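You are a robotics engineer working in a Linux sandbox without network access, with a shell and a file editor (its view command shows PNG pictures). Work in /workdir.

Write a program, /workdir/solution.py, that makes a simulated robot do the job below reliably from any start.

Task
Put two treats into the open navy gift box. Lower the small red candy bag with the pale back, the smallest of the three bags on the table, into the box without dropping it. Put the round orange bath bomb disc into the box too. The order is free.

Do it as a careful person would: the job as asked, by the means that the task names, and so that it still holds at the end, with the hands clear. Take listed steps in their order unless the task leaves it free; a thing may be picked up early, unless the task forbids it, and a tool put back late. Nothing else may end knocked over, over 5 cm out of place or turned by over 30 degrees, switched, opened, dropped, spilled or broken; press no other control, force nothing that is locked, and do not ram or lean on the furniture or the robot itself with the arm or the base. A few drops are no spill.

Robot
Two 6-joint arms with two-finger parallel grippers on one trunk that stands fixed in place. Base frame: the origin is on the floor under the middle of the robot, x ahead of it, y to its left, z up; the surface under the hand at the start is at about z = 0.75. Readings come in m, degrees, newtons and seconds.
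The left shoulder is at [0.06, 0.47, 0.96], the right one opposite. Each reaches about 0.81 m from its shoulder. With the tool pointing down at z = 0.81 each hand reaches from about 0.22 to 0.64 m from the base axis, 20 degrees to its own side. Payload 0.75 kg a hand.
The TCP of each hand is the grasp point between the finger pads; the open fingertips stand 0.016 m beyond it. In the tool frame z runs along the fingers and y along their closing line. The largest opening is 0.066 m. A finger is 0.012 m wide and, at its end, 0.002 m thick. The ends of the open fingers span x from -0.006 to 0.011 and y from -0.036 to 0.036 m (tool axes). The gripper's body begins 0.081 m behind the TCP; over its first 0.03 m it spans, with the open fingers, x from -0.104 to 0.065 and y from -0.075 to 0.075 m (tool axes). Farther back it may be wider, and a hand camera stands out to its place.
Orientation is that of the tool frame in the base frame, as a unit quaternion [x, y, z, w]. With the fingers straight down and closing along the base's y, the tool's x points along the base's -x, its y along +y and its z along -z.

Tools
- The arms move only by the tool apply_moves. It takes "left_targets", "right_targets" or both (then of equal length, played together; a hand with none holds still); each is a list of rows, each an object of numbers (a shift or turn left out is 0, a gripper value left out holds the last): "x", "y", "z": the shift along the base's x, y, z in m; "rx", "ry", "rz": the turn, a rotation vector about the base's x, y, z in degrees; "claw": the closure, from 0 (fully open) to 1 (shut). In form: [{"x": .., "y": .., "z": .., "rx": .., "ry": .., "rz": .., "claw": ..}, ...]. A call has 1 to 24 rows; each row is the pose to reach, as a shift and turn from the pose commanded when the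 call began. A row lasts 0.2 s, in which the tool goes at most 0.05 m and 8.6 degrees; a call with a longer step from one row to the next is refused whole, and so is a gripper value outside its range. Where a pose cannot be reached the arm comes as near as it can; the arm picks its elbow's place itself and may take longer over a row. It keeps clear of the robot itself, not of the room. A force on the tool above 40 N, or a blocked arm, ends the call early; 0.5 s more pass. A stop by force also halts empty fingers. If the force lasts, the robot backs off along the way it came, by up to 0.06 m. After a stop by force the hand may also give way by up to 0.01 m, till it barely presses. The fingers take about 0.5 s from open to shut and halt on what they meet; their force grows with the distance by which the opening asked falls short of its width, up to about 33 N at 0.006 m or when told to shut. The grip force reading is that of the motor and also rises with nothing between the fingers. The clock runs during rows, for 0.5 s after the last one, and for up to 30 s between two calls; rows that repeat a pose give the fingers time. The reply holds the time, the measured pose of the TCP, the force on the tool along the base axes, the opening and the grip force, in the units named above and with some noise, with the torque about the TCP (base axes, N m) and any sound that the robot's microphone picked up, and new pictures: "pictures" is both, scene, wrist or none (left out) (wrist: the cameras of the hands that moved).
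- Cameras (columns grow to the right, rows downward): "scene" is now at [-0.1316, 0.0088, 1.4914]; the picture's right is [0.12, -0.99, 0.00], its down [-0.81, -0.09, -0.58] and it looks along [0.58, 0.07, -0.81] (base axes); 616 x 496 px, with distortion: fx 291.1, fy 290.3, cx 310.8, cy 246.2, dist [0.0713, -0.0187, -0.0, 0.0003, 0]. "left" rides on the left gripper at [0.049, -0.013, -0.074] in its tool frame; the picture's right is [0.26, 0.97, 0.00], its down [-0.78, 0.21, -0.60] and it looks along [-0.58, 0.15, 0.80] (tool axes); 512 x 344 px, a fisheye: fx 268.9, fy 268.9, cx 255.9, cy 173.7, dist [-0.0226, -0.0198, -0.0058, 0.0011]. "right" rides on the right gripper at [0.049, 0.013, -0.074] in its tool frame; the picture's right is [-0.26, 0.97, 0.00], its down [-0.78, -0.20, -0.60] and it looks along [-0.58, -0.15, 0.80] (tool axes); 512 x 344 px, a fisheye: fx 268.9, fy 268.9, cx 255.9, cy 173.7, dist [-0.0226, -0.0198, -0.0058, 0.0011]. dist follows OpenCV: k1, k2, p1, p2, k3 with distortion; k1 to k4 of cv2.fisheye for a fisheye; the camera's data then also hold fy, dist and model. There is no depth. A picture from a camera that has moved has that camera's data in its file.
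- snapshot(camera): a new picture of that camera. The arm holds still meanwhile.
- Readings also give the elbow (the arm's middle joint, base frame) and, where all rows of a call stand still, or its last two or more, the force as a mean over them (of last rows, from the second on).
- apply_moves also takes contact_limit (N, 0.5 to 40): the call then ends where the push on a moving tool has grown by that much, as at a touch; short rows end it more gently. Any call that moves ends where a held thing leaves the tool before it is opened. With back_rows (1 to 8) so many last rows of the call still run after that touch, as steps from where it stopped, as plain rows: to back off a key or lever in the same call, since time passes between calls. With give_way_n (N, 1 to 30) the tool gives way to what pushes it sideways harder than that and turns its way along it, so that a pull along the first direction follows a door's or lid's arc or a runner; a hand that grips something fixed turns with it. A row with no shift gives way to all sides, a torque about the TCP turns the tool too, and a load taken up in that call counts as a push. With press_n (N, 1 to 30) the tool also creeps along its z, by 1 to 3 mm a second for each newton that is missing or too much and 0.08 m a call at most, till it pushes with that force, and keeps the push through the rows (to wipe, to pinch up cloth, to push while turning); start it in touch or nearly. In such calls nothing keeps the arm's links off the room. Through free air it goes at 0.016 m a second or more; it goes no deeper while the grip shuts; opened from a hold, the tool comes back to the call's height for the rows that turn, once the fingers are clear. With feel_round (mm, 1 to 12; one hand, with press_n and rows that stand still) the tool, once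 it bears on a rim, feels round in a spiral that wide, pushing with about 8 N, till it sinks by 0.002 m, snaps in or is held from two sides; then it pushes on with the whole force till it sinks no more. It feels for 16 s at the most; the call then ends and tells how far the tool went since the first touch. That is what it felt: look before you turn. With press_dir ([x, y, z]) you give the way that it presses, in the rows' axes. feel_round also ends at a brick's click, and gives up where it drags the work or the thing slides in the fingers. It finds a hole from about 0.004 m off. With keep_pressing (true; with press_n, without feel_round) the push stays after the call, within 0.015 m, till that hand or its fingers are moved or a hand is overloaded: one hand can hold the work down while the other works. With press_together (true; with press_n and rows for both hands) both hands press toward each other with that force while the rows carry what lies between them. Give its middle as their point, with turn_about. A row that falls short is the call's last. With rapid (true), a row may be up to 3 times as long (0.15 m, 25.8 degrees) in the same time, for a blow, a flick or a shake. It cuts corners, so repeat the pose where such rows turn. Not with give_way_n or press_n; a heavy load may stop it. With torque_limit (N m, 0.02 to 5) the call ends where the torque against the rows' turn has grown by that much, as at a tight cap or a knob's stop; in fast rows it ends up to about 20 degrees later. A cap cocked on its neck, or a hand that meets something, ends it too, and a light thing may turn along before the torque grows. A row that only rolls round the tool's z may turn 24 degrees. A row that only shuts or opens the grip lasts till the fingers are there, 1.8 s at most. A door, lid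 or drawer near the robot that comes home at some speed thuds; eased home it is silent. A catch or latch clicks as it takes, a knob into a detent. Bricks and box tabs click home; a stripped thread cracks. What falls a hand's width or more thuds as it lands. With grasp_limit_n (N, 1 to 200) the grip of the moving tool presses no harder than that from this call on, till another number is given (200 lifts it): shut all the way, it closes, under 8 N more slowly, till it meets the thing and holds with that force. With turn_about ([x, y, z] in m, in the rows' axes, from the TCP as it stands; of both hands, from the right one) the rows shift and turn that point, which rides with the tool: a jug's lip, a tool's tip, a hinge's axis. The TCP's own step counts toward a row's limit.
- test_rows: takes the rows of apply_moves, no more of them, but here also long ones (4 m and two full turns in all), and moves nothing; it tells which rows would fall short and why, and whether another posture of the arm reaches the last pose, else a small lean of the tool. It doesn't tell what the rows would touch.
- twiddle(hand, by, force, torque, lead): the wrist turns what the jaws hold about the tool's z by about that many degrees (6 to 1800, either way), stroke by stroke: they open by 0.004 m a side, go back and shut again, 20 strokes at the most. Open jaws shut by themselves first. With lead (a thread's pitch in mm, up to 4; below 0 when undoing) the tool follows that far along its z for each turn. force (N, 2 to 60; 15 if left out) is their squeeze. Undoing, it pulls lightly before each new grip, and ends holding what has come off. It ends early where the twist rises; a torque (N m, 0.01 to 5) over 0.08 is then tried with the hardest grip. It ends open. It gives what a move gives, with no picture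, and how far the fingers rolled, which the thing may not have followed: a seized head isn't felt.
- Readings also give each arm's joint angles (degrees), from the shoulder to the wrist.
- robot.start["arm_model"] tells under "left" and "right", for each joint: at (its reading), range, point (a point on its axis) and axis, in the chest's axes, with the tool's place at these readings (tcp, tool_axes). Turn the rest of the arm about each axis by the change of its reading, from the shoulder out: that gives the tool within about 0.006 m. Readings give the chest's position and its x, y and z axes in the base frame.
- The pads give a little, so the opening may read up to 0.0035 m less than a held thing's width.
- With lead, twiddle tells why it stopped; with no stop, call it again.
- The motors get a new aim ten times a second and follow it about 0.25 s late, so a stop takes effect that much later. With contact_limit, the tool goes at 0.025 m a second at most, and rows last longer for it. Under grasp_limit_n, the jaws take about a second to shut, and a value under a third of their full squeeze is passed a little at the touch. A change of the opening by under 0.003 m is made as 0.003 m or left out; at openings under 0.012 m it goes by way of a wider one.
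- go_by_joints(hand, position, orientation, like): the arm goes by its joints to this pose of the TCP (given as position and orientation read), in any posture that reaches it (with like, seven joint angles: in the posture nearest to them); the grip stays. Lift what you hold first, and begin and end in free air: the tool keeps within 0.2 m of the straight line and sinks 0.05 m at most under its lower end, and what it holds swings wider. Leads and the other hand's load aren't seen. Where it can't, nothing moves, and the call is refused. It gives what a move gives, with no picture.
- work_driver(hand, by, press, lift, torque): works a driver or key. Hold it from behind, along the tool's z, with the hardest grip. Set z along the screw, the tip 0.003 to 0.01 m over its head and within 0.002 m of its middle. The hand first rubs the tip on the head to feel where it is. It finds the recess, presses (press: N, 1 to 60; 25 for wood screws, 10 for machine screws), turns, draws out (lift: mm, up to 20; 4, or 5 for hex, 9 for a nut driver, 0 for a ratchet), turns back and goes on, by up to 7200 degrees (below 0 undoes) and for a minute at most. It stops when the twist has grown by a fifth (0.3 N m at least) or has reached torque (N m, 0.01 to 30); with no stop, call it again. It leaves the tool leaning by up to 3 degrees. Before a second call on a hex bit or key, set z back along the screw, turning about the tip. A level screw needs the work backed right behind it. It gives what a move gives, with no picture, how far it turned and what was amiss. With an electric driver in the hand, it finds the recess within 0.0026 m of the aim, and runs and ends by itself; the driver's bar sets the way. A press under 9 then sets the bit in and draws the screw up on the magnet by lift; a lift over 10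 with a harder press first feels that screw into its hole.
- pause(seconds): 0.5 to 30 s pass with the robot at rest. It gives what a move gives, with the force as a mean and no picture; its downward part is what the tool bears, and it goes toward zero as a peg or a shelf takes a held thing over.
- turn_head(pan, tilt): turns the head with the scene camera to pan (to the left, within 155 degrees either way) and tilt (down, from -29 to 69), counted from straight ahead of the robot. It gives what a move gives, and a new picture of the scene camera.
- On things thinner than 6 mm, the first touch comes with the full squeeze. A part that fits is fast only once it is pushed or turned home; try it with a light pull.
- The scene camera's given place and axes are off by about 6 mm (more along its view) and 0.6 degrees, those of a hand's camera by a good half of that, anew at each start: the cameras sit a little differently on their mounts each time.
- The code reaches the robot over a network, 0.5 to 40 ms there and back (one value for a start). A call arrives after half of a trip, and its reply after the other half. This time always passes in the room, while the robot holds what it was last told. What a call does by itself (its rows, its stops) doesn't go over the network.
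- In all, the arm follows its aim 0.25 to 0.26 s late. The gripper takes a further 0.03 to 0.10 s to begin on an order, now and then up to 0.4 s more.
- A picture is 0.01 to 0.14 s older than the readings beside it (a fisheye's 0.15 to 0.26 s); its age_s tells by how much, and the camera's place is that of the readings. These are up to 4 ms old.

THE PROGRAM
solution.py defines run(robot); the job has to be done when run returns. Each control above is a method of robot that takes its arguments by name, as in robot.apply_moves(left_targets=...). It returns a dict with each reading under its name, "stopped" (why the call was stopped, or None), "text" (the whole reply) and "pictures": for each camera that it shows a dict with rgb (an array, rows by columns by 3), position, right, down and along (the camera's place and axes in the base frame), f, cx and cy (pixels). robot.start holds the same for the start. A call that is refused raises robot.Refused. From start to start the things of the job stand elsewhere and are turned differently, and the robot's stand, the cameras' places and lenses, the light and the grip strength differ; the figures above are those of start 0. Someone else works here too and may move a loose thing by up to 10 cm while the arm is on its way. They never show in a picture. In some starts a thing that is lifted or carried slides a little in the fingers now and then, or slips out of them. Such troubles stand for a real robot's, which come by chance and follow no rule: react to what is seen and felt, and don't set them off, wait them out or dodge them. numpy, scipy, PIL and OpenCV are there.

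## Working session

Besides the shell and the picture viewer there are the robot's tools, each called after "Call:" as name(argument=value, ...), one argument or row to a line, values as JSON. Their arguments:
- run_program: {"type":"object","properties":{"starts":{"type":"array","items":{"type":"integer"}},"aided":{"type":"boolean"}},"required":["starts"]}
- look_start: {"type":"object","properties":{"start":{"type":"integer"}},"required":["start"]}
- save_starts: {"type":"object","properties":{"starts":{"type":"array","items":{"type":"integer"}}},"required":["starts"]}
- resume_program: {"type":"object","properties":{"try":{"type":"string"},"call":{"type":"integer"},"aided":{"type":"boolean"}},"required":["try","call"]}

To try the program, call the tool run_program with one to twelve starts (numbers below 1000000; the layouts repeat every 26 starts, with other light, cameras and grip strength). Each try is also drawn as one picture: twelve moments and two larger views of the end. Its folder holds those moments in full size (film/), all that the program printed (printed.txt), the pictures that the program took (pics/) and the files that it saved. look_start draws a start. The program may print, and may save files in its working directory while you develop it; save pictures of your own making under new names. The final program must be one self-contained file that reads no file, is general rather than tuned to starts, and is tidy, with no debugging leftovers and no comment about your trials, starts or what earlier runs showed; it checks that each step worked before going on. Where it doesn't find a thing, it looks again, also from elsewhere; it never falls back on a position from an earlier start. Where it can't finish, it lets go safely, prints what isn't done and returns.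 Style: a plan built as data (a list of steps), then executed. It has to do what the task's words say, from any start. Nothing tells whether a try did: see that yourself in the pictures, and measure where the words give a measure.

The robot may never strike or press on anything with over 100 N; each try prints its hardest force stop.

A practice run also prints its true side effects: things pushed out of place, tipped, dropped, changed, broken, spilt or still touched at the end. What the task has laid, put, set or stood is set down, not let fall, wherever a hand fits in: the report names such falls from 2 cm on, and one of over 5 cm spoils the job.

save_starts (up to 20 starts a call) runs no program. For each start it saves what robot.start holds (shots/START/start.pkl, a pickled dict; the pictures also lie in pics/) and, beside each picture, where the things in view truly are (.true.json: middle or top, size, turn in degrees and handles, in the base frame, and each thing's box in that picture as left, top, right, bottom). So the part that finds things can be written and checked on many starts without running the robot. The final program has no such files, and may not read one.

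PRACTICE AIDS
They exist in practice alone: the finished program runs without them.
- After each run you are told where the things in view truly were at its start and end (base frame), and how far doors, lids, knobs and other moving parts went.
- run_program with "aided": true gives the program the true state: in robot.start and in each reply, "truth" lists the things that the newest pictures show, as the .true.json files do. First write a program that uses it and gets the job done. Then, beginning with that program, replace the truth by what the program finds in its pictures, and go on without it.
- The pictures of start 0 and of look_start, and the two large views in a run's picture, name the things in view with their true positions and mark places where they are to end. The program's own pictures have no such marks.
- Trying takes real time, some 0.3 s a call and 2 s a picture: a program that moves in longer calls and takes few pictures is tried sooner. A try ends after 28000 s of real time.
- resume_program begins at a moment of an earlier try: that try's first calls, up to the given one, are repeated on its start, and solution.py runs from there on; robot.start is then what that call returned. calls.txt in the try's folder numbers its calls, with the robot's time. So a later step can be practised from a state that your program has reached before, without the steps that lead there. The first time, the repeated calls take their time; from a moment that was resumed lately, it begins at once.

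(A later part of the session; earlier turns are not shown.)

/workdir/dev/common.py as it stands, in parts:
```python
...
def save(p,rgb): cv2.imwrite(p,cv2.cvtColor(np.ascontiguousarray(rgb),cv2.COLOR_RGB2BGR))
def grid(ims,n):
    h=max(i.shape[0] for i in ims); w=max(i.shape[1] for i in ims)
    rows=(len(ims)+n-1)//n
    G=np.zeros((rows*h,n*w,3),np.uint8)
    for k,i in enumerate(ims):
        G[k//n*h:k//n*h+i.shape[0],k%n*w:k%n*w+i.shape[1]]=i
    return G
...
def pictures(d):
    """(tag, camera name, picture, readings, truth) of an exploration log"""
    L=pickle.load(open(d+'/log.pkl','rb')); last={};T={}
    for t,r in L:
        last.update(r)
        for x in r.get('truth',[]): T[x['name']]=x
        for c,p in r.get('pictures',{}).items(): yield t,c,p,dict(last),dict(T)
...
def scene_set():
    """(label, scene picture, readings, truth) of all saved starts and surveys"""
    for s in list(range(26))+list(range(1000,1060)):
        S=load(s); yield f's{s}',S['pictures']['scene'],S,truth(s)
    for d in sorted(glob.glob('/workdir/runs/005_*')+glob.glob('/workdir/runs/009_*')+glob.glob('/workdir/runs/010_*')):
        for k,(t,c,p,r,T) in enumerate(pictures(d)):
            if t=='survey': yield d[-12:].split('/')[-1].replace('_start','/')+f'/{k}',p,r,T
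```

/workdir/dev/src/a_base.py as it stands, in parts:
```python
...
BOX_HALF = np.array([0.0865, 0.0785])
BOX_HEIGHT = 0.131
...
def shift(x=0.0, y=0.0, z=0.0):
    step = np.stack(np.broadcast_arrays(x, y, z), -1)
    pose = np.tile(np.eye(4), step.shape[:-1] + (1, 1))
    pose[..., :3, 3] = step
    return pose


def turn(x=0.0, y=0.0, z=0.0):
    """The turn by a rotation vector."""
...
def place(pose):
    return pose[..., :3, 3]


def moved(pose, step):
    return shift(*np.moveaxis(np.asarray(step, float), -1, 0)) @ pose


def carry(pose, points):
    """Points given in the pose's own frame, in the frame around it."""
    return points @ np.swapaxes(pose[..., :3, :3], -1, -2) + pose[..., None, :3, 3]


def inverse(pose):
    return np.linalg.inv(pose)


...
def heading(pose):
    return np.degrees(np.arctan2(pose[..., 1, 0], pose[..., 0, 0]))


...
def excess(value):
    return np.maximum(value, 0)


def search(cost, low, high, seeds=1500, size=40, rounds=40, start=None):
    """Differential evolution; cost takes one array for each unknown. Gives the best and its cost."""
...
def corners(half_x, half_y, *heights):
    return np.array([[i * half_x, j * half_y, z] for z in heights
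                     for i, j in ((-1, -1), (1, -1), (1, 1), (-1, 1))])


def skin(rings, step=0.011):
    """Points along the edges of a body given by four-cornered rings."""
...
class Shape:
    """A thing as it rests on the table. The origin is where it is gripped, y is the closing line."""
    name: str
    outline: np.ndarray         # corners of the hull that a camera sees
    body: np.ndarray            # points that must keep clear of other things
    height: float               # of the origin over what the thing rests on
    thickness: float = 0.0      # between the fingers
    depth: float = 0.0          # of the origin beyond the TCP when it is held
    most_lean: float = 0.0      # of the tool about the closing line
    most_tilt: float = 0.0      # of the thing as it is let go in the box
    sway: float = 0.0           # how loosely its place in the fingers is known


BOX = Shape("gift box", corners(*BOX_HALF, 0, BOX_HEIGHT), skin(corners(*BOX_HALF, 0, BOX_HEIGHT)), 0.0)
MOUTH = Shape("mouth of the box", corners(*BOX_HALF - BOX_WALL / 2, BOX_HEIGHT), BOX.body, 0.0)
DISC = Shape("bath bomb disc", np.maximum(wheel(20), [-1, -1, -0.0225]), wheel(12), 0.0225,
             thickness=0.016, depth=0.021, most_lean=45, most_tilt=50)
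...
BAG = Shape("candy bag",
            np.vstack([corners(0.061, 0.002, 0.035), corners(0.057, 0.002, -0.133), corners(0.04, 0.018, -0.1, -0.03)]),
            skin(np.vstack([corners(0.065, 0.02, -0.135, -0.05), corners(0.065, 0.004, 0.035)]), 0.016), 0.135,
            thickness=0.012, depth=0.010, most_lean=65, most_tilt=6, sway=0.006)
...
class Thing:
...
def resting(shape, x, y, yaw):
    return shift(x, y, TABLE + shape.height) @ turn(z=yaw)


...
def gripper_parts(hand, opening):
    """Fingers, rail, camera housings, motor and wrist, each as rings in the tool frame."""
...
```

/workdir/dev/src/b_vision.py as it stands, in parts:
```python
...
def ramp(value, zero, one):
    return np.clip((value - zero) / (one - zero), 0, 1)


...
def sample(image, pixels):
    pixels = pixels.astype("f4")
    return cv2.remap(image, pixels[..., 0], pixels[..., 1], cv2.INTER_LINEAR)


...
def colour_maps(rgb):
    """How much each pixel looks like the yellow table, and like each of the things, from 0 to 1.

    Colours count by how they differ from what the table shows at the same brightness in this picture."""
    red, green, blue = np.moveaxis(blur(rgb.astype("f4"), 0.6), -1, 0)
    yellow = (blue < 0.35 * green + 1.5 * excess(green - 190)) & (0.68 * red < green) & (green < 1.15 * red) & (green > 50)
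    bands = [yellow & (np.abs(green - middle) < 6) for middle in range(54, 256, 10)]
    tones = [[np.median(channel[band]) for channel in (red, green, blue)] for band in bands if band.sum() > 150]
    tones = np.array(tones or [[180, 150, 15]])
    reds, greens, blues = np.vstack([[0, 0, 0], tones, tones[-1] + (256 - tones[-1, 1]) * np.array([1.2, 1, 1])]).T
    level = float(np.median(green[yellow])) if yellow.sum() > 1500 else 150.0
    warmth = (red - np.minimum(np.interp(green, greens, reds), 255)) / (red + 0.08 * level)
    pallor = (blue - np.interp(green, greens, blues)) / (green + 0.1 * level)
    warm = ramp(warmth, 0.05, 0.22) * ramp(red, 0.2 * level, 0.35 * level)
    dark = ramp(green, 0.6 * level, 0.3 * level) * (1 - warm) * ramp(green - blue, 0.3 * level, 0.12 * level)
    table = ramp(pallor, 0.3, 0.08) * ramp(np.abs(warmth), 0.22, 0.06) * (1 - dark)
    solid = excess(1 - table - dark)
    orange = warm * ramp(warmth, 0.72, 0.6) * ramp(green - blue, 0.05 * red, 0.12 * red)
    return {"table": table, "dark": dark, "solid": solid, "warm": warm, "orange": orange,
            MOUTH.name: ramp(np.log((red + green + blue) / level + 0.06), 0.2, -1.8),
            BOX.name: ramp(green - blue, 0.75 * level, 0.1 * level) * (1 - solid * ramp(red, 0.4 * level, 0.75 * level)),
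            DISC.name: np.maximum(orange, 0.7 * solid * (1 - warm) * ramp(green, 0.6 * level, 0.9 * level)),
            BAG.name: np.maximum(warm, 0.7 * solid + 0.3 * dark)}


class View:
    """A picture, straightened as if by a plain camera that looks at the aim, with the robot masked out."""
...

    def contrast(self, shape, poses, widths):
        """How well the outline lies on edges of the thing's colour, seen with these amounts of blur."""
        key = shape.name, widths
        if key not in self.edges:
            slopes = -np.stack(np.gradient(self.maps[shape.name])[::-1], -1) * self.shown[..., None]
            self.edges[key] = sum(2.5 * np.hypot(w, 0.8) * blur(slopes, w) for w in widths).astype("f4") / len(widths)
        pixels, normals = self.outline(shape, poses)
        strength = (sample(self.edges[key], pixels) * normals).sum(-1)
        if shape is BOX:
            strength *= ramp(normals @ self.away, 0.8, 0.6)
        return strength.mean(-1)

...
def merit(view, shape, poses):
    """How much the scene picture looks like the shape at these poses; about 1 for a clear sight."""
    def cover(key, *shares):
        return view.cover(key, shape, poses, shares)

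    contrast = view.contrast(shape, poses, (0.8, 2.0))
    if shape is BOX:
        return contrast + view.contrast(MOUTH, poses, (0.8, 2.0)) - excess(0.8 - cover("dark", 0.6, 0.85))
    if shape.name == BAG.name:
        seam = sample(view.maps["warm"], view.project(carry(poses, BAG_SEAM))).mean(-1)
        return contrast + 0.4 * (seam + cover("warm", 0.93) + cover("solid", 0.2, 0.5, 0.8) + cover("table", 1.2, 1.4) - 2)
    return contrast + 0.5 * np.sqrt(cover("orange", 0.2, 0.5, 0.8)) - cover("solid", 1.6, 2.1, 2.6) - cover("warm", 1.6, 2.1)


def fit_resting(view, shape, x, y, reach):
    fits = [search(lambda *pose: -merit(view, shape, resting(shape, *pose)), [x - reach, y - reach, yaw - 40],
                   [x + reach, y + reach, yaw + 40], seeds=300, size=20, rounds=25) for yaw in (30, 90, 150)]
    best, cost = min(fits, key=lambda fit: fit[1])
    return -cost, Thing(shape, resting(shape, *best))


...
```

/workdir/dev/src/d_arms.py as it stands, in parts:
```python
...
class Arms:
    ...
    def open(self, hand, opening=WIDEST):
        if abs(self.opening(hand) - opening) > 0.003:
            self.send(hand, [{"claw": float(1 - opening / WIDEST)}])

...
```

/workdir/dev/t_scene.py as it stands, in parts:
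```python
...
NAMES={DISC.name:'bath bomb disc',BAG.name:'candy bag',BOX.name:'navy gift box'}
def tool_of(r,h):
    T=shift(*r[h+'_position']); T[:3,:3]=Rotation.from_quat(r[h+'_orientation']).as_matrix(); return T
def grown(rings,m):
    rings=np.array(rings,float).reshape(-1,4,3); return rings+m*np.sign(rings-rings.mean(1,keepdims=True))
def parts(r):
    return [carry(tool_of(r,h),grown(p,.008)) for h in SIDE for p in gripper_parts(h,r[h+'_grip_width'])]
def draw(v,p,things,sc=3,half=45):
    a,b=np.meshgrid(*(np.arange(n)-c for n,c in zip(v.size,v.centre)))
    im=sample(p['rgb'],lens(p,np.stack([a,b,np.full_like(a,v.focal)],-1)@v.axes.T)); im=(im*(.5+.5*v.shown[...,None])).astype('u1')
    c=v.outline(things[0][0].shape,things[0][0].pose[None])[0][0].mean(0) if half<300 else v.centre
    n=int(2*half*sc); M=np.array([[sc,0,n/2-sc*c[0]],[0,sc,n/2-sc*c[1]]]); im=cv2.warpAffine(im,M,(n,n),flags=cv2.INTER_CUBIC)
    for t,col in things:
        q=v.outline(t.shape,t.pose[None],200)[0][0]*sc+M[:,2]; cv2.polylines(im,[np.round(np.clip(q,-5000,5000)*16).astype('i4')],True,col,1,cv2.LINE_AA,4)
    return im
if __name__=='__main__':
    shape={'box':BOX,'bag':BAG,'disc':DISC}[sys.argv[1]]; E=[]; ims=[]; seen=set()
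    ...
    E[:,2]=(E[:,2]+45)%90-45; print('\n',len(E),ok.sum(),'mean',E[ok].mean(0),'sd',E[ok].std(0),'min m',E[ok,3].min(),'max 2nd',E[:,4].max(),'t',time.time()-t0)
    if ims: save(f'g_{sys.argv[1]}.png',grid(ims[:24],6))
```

```bash
cd /workdir/dev; python3 - <<'EOF'
s=open('src/b_vision.py').read()
s=s.replace('''        strength = (sample(self.edges[key], pixels) * normals).sum(-1)
        if shape is BOX:
            strength *= ramp(normals @ self.away, 0.8, 0.6)
''','''        if shape.inset:
            strength = (sample(self.edges[key], pixels - shape.inset * normals) * normals).sum(-1)
            return (strength * ramp(normals @ self.away, 0.8, 0.6)).mean(-1)
        strength = (sample(self.edges[key], pixels) * normals).sum(-1)
''')
s=s.replace("    return -cost, Thing(shape, resting(shape, *best))","    return -cost - 1.5 * excess(np.hypot(*best[:2]) - 0.7), Thing(shape, resting(shape, *best))")
s+='''

def adjust(view, shape, pose, spread, widths=((6.0, 12.0), (1.5, 4.0))):
    """The pose nearby that fits a hand's picture best, and how well it fits.

    The hand truly leans a little otherwise than it reads, so that lean is sought as well."""
    spread = np.r_[spread, 2.5, 2.5]
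    about = shift(*view.pivot)

    def placed(x, y, z, yaw):
        return shift(x, y, z) @ pose @ turn(z=yaw)

    def seen(*change):
        return about @ turn(*change[4:]) @ inverse(about) @ placed(*change[:4])

    def cost(*change):
        return 0.012 * ((np.array(change).T / spread) ** 2).sum(-1) - view.contrast(shape, seen(*change), blurs)

    best, room = np.zeros(6), 3 * spread
    for blurs in widths:
        best, _ = search(cost, best - room, best + room, seeds=800, rounds=50, start=best)
        room = room / 2
    return placed(*best[:4]), seen(*best), float(view.contrast(shape, seen(*best)[None], blurs)[0]), best
'''
open('src/b_vision.py','w').write(s)
s=open('src/a_base.py').read()
s=s.replace("    sway: float = 0.0 ","    inset: float = 0.0          # pixels by which a dark thing looks smaller than it is\n    sway: float = 0.0 ")
s=s.replace("skin(corners(*BOX_HALF, 0, BOX_HEIGHT)), 0.0)","skin(corners(*BOX_HALF, 0, BOX_HEIGHT)), 0.0, inset=0.8)").replace("BOX.body, 0.0)","BOX.body, 0.0, inset=1.2)")
open('src/a_base.py','w').write(s)
EOF
cat > t_hand.py <<'EOF'
from t_scene import *
import glob,re
def true_thing(T,shape):
    t=T[NAMES[shape.name]]
    return shift(*t['centre'])@shift(z=.05*(shape is BAG))@turn(z=t['yaw']) if shape is not BOX else resting(BOX,*t['centre'][:2],t['yaw'])
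def own(r,h): return [carry(tool_of(r,h),grown(p,.001)) for p in gripper_parts(h,r[h+'_grip_width'])[:2]]
if __name__=='__main__':
    shape={'box':BOX,'bag':BAG,'disc':DISC}[sys.argv[1]]; ims=[]; rng=np.random.default_rng(1)
    for d in sorted(glob.glob('/workdir/runs/009_*')+glob.glob('/workdir/runs/010_*')):
        for k,(t,c,p,r,T) in enumerate(pictures(d)):
            if c=='scene' or not re.search(sys.argv[2],t): continue
            P=true_thing(T,shape); tool=tool_of(r,c)
            v=View(p,own(r,c),place(P)+[0,0,.13*(shape is BOX)],place(tool))
            out=[]
            for trial in range(2):
                e=rng.normal(size=3)*[.01,.008,0]; P0=moved(P,e)@turn(z=rng.normal()*(6 if shape is DISC else 3))
                new,seen,m,b=adjust(v,shape,P0,[.013,.013,.005,9 if shape is DISC else 5]); out.append(np.r_[1000*(place(new)-place(P)),(heading(new)-heading(P)+90)%180-90,b[4:]].round().astype(int))
            lab=d.split('start')[1]+' '+t[:6]+c[0]; print(lab,*out,f'{m:.2f}',end=' | ')
            im=draw(v,p,[(Thing(shape,seen),(255,0,255)),(Thing(shape,P),(0,255,0))],*((2,50) if shape is DISC else (.8,125))); cv2.putText(im,lab,(2,14),0,.5,(0,0,255),1); ims.append(im)
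    save(f'g_{sys.argv[1]}.png',grid(ims[:35],7))
EOF
(python3 t_hand.py disc 'hover[01] bath' > /tmp/disc.txt & python3 t_hand.py bag 'hover[01] candy' > /tmp/bag.txt; wait); cat /tmp/disc.txt; echo; echo; cat /tmp/bag.txt
```

```text
2 hover0r [-2  2 -3 -2  0  0] [-2  2 -3 -1  0  0] 0.53 | 2 hover1r [-2  0 -3 -2  0  0] [-2  0 -3 -2  0  0] 0.61 | 5 hover0r [-2  0 -6  0  0  2] [-2  0 -5  0  0  2] 0.46 | 5 hover1r [-3 -2 -8  0  1  0] [-2  0 -7  0  0  0] 0.72 | 5 hover0l [ 8  4 -4 -1  1  0] [ 7  3 -3 -1  2 -1] 0.83 | 5 hover1l [ 7  1 -5 -2  2 -1] [ 8  2 -5 -2  1  1] 0.86 | 0 hover0r [-3  0 -5  0  0  1] [-3 -1 -5  0  1  1] 0.66 | 0 hover1r [ 0 -1 -7  0  0  1] [ 0 -1 -7  0  0  1] 0.89 | 0 hover0l [ 2 -6 -2 -1  0  0] [ 0 -5 -2 -2 -1 -1] 0.89 | 0 hover1l [ 0 -4 -2 -2 -2 -1] [ 0 -4 -2 -2 -1 -1] 0.90 | 10 hover0r [ 1  8 -4 -3  1  1] [ 1  8 -4 -2  1  1] 0.78 | 10 hover1r [-1  7 -5 -2  1  2] [-2  6 -5 -3  2  1] 0.81 | 10 hover0l [-2 -4 -6  5  0  1] [-2 -2 -6  5 -1  1] 0.63 | 10 hover1l [-3 -2 -8  5  0  1] [-3 -2 -8  5  0  1] 0.65 | 13 hover0r [-2 -6 -3 -2 -1  0] [-2 -7 -3 -2 -1  0] 0.69 | 13 hover1r [-1 -6 -2 -2  0  1] [-1 -6 -2 -2  0  1] 0.70 | 17 hover0r [ 0 -7 -3  1  1  0] [ 0 -7 -3  0  0  0] 0.47 | 17 hover1r [ 5 -6 -7 -2  1  1] [ 5 -6 -7 -1  1  0] 0.56 | 17 hover0l [ 2 11 -5 -3  1  1] [ 2 10 -5 -3  1  1] 0.59 | 17 hover1l [ 1 14 -9 -2  1  1] [ 1 15 -9 -2  0  1] 0.67 | 18 hover0l [ 6 -3 -2  5  0  0] [ 6 -2 -2  4  0  0] 0.72 | 18 hover1l [ 5 -5 -1  4  0  0] [ 5 -5 -1  5  0  1] 0.75 | 22 hover0l [ 3  1 -5  1  0 -2] [ 4  2 -5  1  0 -1] 0.83 | 22 hover1l [ 4  1 -3  0  0 -1] [ 3  1 -2  1 -1 -2] 0.69 | 23 hover0r [ 4 -5 -6  2  0  0] [ 4 -4 -7  2 -1  0] 0.68 | 23 hover1r [ 2 -2 -8  3  0  0] [ 1 -2 -8  4  0 -1] 0.86 | 9 hover0r [ 0  2 -5 -3  0  0] [ 1  1 -5 -3  1  0] 0.67 | 9 hover1r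 [ 1  2 -8 -2  0  0] [ 1  2 -8 -2 -1  0] 0.72 | 

2 hover0l [11 -8 -3 -1 -1  1] [11 -8 -3 -1 -1  1] 0.73 | 2 hover1l [ 9 -8  0  0  0  1] [ 8 -8  0  0  0  1] 0.67 | 5 hover0l [ 0 14 -5 -3  0  0] [ 0 14 -5 -2  0  0] 0.49 | 5 hover1l [ 2 13 -7 -2  0 -1] [ 5 14 -5 -2 -1  0] 0.47 | 0 hover0l [ 3 13 -4 -1 -2 -3] [ 0 12 -2 -1 -1 -4] 0.69 | 0 hover1l [-2  9 -4 -1  1 -2] [ 1 10 -4 -1  0 -2] 0.62 | 10 hover0l [ 8  2 -7  2 -1  5] [10  0 -6  2 -1  5] 0.62 | 10 hover1l [ 5 -2 -6  1 -1  4] [ 2 -1 -5  1 -1  3] 0.59 | 13 hover0l [14  3 -2  4 -3  0] [ 8  7 -2  2 -4 -1] 0.63 | 13 hover1l [ 8  7 -4  3 -4  0] [ 9  7 -5  3 -4  0] 0.61 | 17 hover0l [18  3 -3 -3  0 -1] [18  4 -4 -2  0 -1] 0.34 | 17 hover1l [12  3 -5 -2  1 -1] [ 4  4 -3 -8  1 -1] 0.29 | 18 hover0l [-11  -2  -3  -3  -2   3] [-12  -1  -4  -3  -2   3] 0.61 | 18 hover1l [ 2 -4 -2 -3 -3  2] [-2 -6 -3 -1  0  4] 0.56 | 22 hover0l [ 6  6 -9 -2  2  4] [ 6  6 -9 -2  2  4] 0.64 | 22 hover1l [  6   0 -12  -3   3   5] [  6   0 -12  -3   2   5] 0.59 | 23 hover0l [-3  3 -5 -7  3 -2] [-1  5 -5 -7  3 -2] 0.64 | 23 hover1l [-11   2  -4  -4  -1  -5] [-7  8 -7 -3 -2 -4] 0.58 | 9 hover0l [-30  -6  -8  -4   5   0] [-30  -8  -7  -4   5   0] 0.68 | 9 hover1l [-29 -11  -9  -4   4  -1] [-29 -11  -9  -4   4  -1] 0.71 | <string>:254: RuntimeWarning: divide by zero encountered in divide
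<string>:254: RuntimeWarning: divide by zero encountered in divide
<string>:254: RuntimeWarning: invalid value encountered in divide
```

View /workdir/dev/g_disc.png

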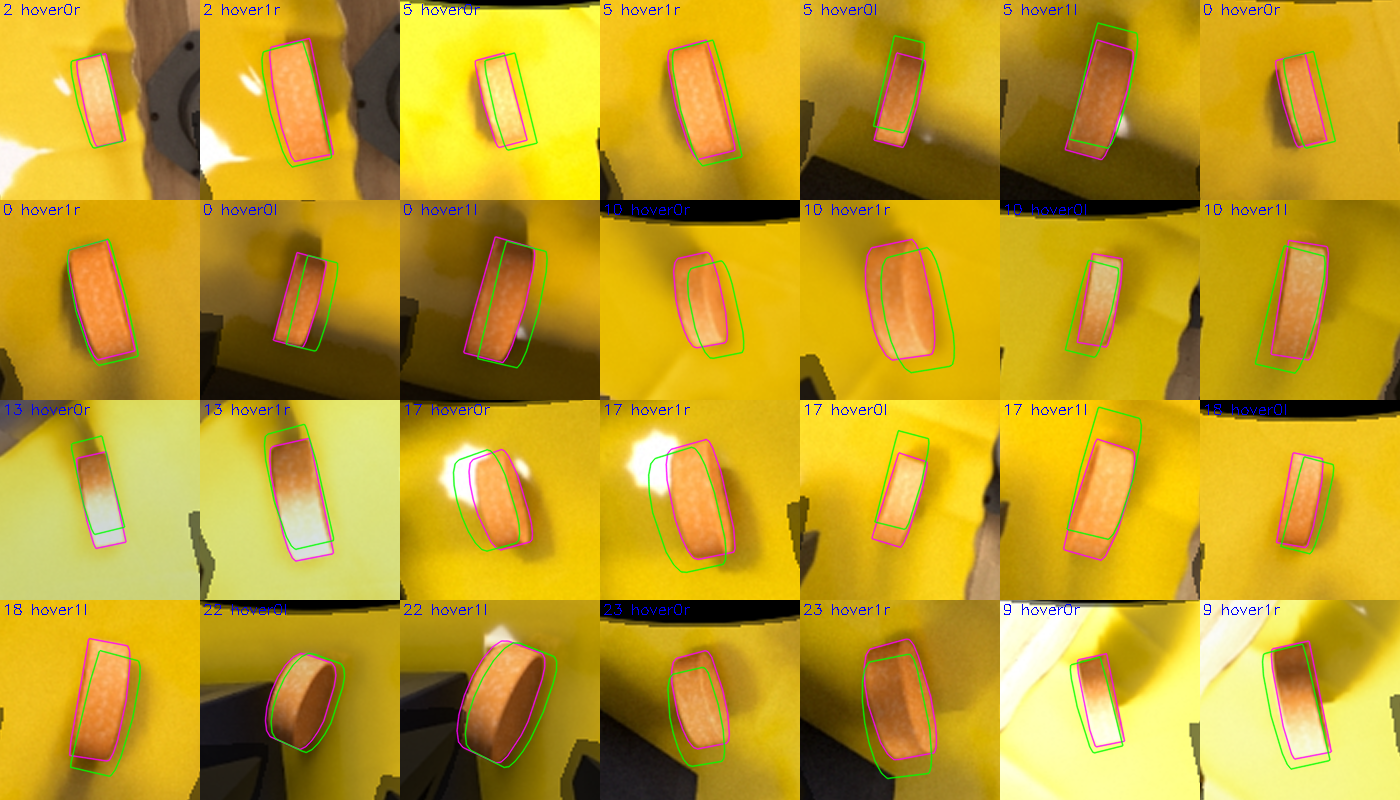

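View /workdir/dev/g_bag.png

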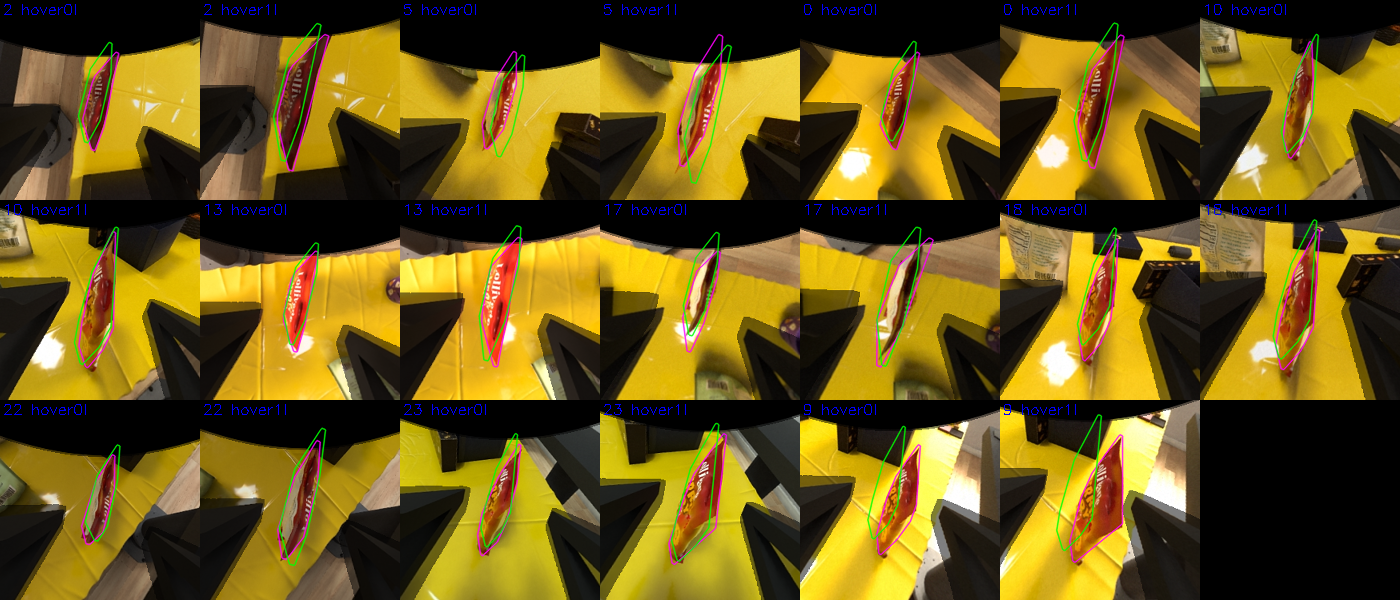

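```bash
cd /workdir/dev; python3 - <<'EOF'
s=open('src/b_vision.py').read()
s=s.replace('''        key = shape.name, widths
''','''        if shape is BOX and mouth:
            return self.contrast(BOX, poses, widths, False) + self.contrast(MOUTH, poses, widths)
        key = shape.name, widths
''').replace("def contrast(self, shape, poses, widths):","def contrast(self, shape, poses, widths, mouth=True):").replace("contrast + view.contrast(MOUTH, poses, (0.8, 2.0)) - excess","contrast - excess")
s=s.replace("(green > 50)\n","(green > 50)\n").replace("ramp(green - blue, 0.05 * red, 0.12 * red)","ramp((green - blue) / (red + 1), 0.05, 0.12)")
open('src/b_vision.py','w').write(s)
t=open('t_hand.py').read()
t=t.replace("(.8,125)","(.8,125) if shape is BAG else (.42,330)").replace("grid(ims[:35],7)","grid(ims[:35],7 if shape is not BOX else 5)")
t=t.replace("(Thing(shape,P),(0,255,0))]","(Thing(shape if shape is not BOX else MOUTH,P if shape is not BOX else seen),(0,255,0))]")
t=t.replace("            im=draw(","            if shape is BOX: p=dict(p,rgb=(255*(p['rgb']/255)**.5).astype('u1'))\n            im=draw(")
open('t_hand.py','w').write(t)
EOF
python3 t_hand.py box 'entry0'
```

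```text
2 entry0r [-2  0 -1  1  1  0] [ 0 -2 -1  2 -1  1] 0.15 | 2 entry0l [ 6 -5 -1  2 -1  0] [ 2 -6 -2  2 -1 -1] 0.21 | 5 entry0l [ 3  2 -4  0  1  0] [ 3  2 -4  0  1  0] 0.20 | 5 entry0l [-9  9 -1  0  1 -3] [ 5 14  0  0  0  1] 0.30 | 0 entry0l [-7 23 -1 -1  0  0] [-3 -8 -1 -1  1 -1] 0.18 | 0 entry0l [ 4 -7  0 -1  0  0] [27  0 -1  0  0 -3] 0.30 | 10 entry0l [ 1 -5 -2  4  0  1] [ 2 -7 -1  4  1  1] 0.28 | 10 entry0l [11 -3  0 -1  0  0] [ 1 -2  0 -3 -1  0] 0.01 | 13 entry0r [ 0 -4  0 -3  0  0] [-3 -3 -1 -3  0 -1] 0.36 | 13 entry0l [-15   3   0   2   0   1] [ 2 -6 -1 -5  1 -1] 0.05 | 17 entry0l [ 1 19 -3 -2  2  0] [ 1 21 -2 -1  1  0] 0.31 | 17 entry0l [-7 12 -1 -1  1  2] [-8 10 -1 -2  2  1] 0.37 | 18 entry0l [ 2 -1 -1  3  0  0] [ 1  1 -2  4 -1  0] 0.26 | 18 entry0l [12  3  0 -5  0  0] [18 -1  0  0  0  0] -0.00 | 22 entry0l [ 1  5 -4  2  0 -1] [-6  4 -5  1  0 -1] 0.25 | 22 entry0l [25  1  0  1  2 -1] [31  4  0  1  2 -1] 0.42 | 23 entry0r [-10  -5  -3   2   1   0] [10  1 -3  1  1 -1] 0.15 | 23 entry0l [-3 -1  0 -4  1  0] [-11   5   0   0  -1   0] 0.02 | 9 entry0r [ 7 -2 -2  0 -1  0] [ 6 -4 -3 -1  1 -1] 0.27 | 9 entry0l [  4 -16   1   7  -1  -2] [-3  2  0 -1  0 -1] 0.02 | 
```

View /workdir/dev/g_box.png

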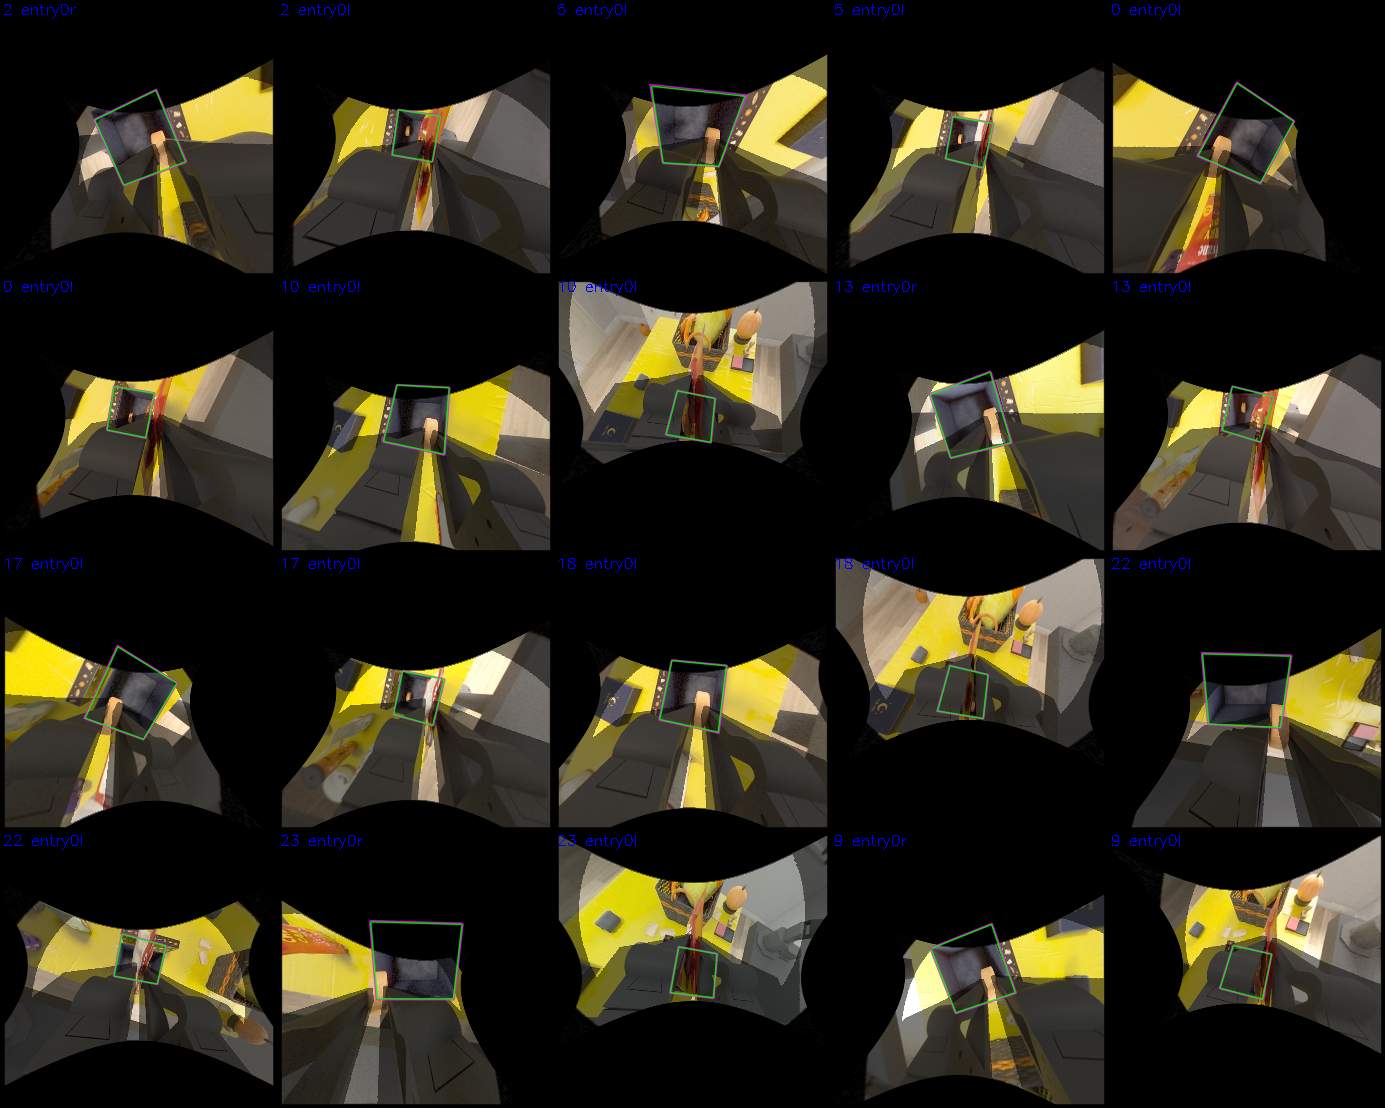

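```bash
cd /workdir/dev; cat > /tmp/v3.py <<'EOF'
import sys; sys.path.insert(0,'/workdir/dev')
from t_hand import *
ims=[];O={DISC.name:[],BAG.name:[]}
for d in sorted(glob.glob('/workdir/runs/009_*')+glob.glob('/workdir/runs/010_*')):
    for k,(t,c,p,r,T) in enumerate(pictures(d)):
        sh=DISC if 'bath' in t else BAG
        if c!='scene':
            h=c
            if t.startswith('down'): g=inverse(true_thing(T,sh))@tool_of(r,h)
            if t.startswith('entry1') or t.startswith('bottom'):
                P=tool_of(r,h)@inverse(g); e=(np.array(T[NAMES[sh.name]]['centre'])-carry(P,np.array([[0,0,-.05*(sh is BAG)]]))[0])*1000; O[sh.name].append(e)
        elif t.startswith('entry1'):
            v=View(p,parts(r)); P=tool_of(r,h)@inverse(g)
            a=draw(v,p,[(Thing(sh,P),(0,255,0))],*((3,40) if sh is DISC else (1.6,75))); cv2.putText(a,d[-2:],(2,14),0,.5,(0,0,255),1); ims.append((sh is BAG,a))
for n,E in O.items():
    E=np.array(E); print(n,'entry\n',E[::2].round().T,'\nbottom-entry\n',(E[1::2]-E[::2][:len(E[1::2])]).round().T)
ims.sort(key=lambda x:x[0]); save('g0.png',grid([i for _,i in ims],5))
EOF
python3 /tmp/v3.py
```

```text
bath bomb disc entry
 [[ 5. -3. -0.  2.  1. -6. -2. -0.  1. -1.]
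 [-7. -4.  6.  0. -0.  1.  1.  2. -4. -1.]
 [-3.  3.  2. -2.  2.  3.  0.  9.  4.  1.]] 
bottom-entry
 [[ 0.  2.  0. -1.  0.  1. -1.  1. -0. -0.]
 [-0.  1. -1. -1.  0. -0. -0.  1.  1.  0.]
 [ 1.  0.  1.  1. -0. -1.  1.  0.  0.  0.]]
candy bag entry
 [[  3.  -3.   1.   1.   7.  -5.   3.  26.   5.   3.]
 [  6. -18.  11.   6.  11.  -6. -10.   4.   2.  10.]
 [  1.   3.  -2.  -7.  -3.   6. -28.  -7.  -5.  -2.]] 
bottom-entry
 [[ -1.   3.  -1.  -1.   0.   0.  -0.  23.   4.   5.]
 [  4.   3.  -2.  -2.  -4.   3. -30.   2.   0.  -1.]
 [  1.   3.   1.   2.  -0.   0.  57.  79.   1.   3.]]
```

View /workdir/dev/g0.png

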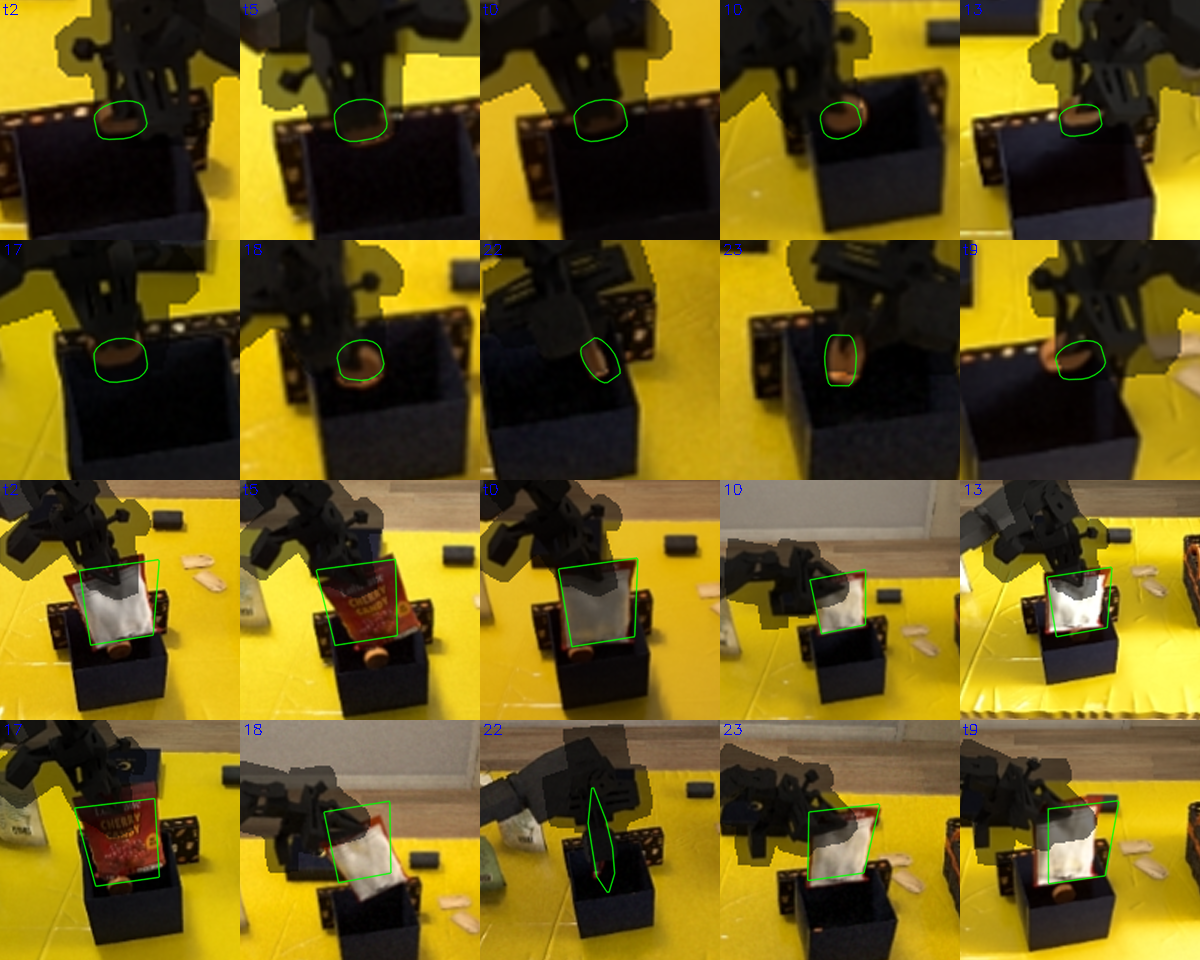

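```bash
cd /workdir; for s in 0 13 9; do grep -E " (in0|in0.12|in0.3|bottom|setdown|after) " runs/010_start$s/trace.txt | awk '{$1="";print}' | sed -E 's/\[ +/[/g; s/\] \[[^]]*\] F/] F/; s/\| box.*//; s/\| in tool//' | cut -c1-140; echo; done
```

```text
 setdown r [0.357 -0.014 0.794] err [-0. 2. 1.] F [-3. -3. 10.] w 0.0151  [-5. 6. 20.] 12.0 3 foot 0.749 
 in0.3 l [0.515 0.084 0.843] err [1. -1. 1.] F [-15. 16. 2.] w 0.0151  [-4. -2. 19.] 105.0 13 foot 0.8 
 in0.12 l [0.514 0.083 0.817] err [-0. -1. 1.] F [-13. 13. 3.] w 0.0151  [-4. -2. 19.] 105.0 12 foot 0.774 
 in0 l [0.514 0.084 0.8 ] err [-1. -0. 2.] F [-10. 9. 4.] w 0.0151  [-5. -1. 19.] 105.0 12 foot 0.757 
 bottom l [0.515 0.084 0.798] err [0. -0. 4.] F [-17. 14. 8.] w 0.0151  [-5. -2. 18.] 105.0 12 foot 0.756 
 after l [0.515 0.084 0.949] err [2. -1. 6.] F [13. -14. -1.] w 0.0659  [-26. 35. 167.] 105.0 0 foot 0.754 
 in0.3 l [0.456 0.041 0.955] err [-2. 2. 6.] F [2. -2. 5.] w 0.0122  [-31. -1. 57.] 103.0 5 foot 0.801 
 in0.12 l [0.456 0.038 0.923] err [-2. -0. 1.] F [3. -3. 5.] w 0.0122  [-30. -2. 57.] 103.0 6 foot 0.769 
 in0 l [0.46 0.04 0.906] err [2. 2. 1.] F [7. -5. 9.] w 0.0122  [-30. -1. 57.] 103.0 7 foot 0.752 
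 bottom l [0.46 0.039 0.906] err [3. 0. 5.] F [-2. 5. 10.] w 0.0122  [-30. -1. 56.] 103.0 7 foot 0.752 
 after l [0.452 0.068 0.959] err [2. 3. -5.] F [19. -16. 0.] w 0.0659  [-28. 6. 119.] 104.0 0 foot 0.754 

 in0.3 r [0.464 0.02 0.841] err [-1. 1. -1.] F [-16. -19. 1.] w 0.0152  [-3. 1. 21.] -78.0 14 foot 0.796 
 in0.12 r [0.465 0.02 0.818] err [-0. 0. 2.] F [-10. -13. 4.] w 0.0152  [-3. -0. 20.] -77.0 14 foot 0.772 
 in0 r [0.466 0.019 0.8 ] err [1. -1. 1.] F [-14. -17. 5.] w 0.0152  [-3. -0. 20.] -77.0 14 foot 0.753 
 bottom r [0.467 0.022 0.799] err [1. 1. 4.] F [-16. -21. 5.] w 0.0152  [-3. 0. 20.] -78.0 14 foot 0.753 
 after r [0.466 0.017 0.949] err [3. -0. 5.] F [20. 26. 2.] w 0.066  [-39. -41. 163.] -73.0 0 foot 0.754 
 in0.3 l [0.391 0.02 0.954] err [1. -0. 9.] F [3. -5. 6.] w 0.0133  [-23. -8. 58.] 103.0 3 foot 0.803 
 in0.12 l [0.391 0.021 0.92 ] err [-0. 1. 0.] F [3. -6. 5.] w 0.0133  [-22. -8. 58.] 103.0 4 foot 0.768 
 in0 l [0.39 0.021 0.904] err [-2. 1. 2.] F [4. -4. 6.] w 0.0133  [-21. -8. 58.] 102.0 3 foot 0.753 
 bottom l [0.392 0.019 0.901] err [1. -1. 3.] F [-14. 17. 1.] w 0.0133  [-19. -7. 60.] 102.0 0 foot 0.754 
 after l [0.389 0.037 0.967] err [1. -0. -1.] F [-4. 2. -10.] w 0.066  [-19. -5. 128.] 102.0 0 foot 0.754 

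 in0.3 r [0.555 -0.087 0.843] err [0. -0. 0.] F [-14. -11. 3.] w 0.015  [-1. -0. 20.] 105.0 17 foot 0.796 
 in0.12 r [0.559 -0.084 0.822] err [2. 2. 5.] F [-22. -18. 2.] w 0.015  [-2. -1. 20.] 106.0 17 foot 0.775 
 in0 r [0.559 -0.083 0.804] err [1. 1. 4.] F [-1. -1. 5.] w 0.015  [-1. -0. 20.] 105.0 16 foot 0.756 
 bottom r [0.559 -0.084 0.799] err [1. 0. 4.] F [-14. -11. 7.] w 0.015  [-2. -0. 20.] 105.0 16 foot 0.752 
 after r [0.549 -0.086 0.95 ] err [2. 7. 6.] F [0. -1. -8.] w 0.066  [-27. -29. 170.] 104.0 0 foot 0.754 
 in0.3 l [0.505 -0.071 0.937] err [-2. -1. -1.] F [4. -3. 4.] w 0.0107  [-46. -10. 28.] 106.0 9 foot 0.795 
 in0.12 l [0.507 -0.066 0.913] err [0. 3. 1.] F [3. -2. 5.] w 0.0107  [-46. -10. 28.] 106.0 9 foot 0.771 
 in0 l [0.504 -0.07 0.894] err [-3. -0. 0.] F [-3. 3. 5.] w 0.0107  [-46. -12. 29.] 106.0 9 foot 0.753 
 bottom l [0.51 -0.069 0.893] err [3. -0. 3.] F [-20. 16. 4.] w 0.0107  [-45. -11. 29.] 107.0 9 foot 0.753 
 after l [0.497 -0.011 0.923] err [-0. -2. -5.] F [17. -15. -6.] w 0.0658  [-42. 3. 95.] 103.0 0 foot 0.754 
```

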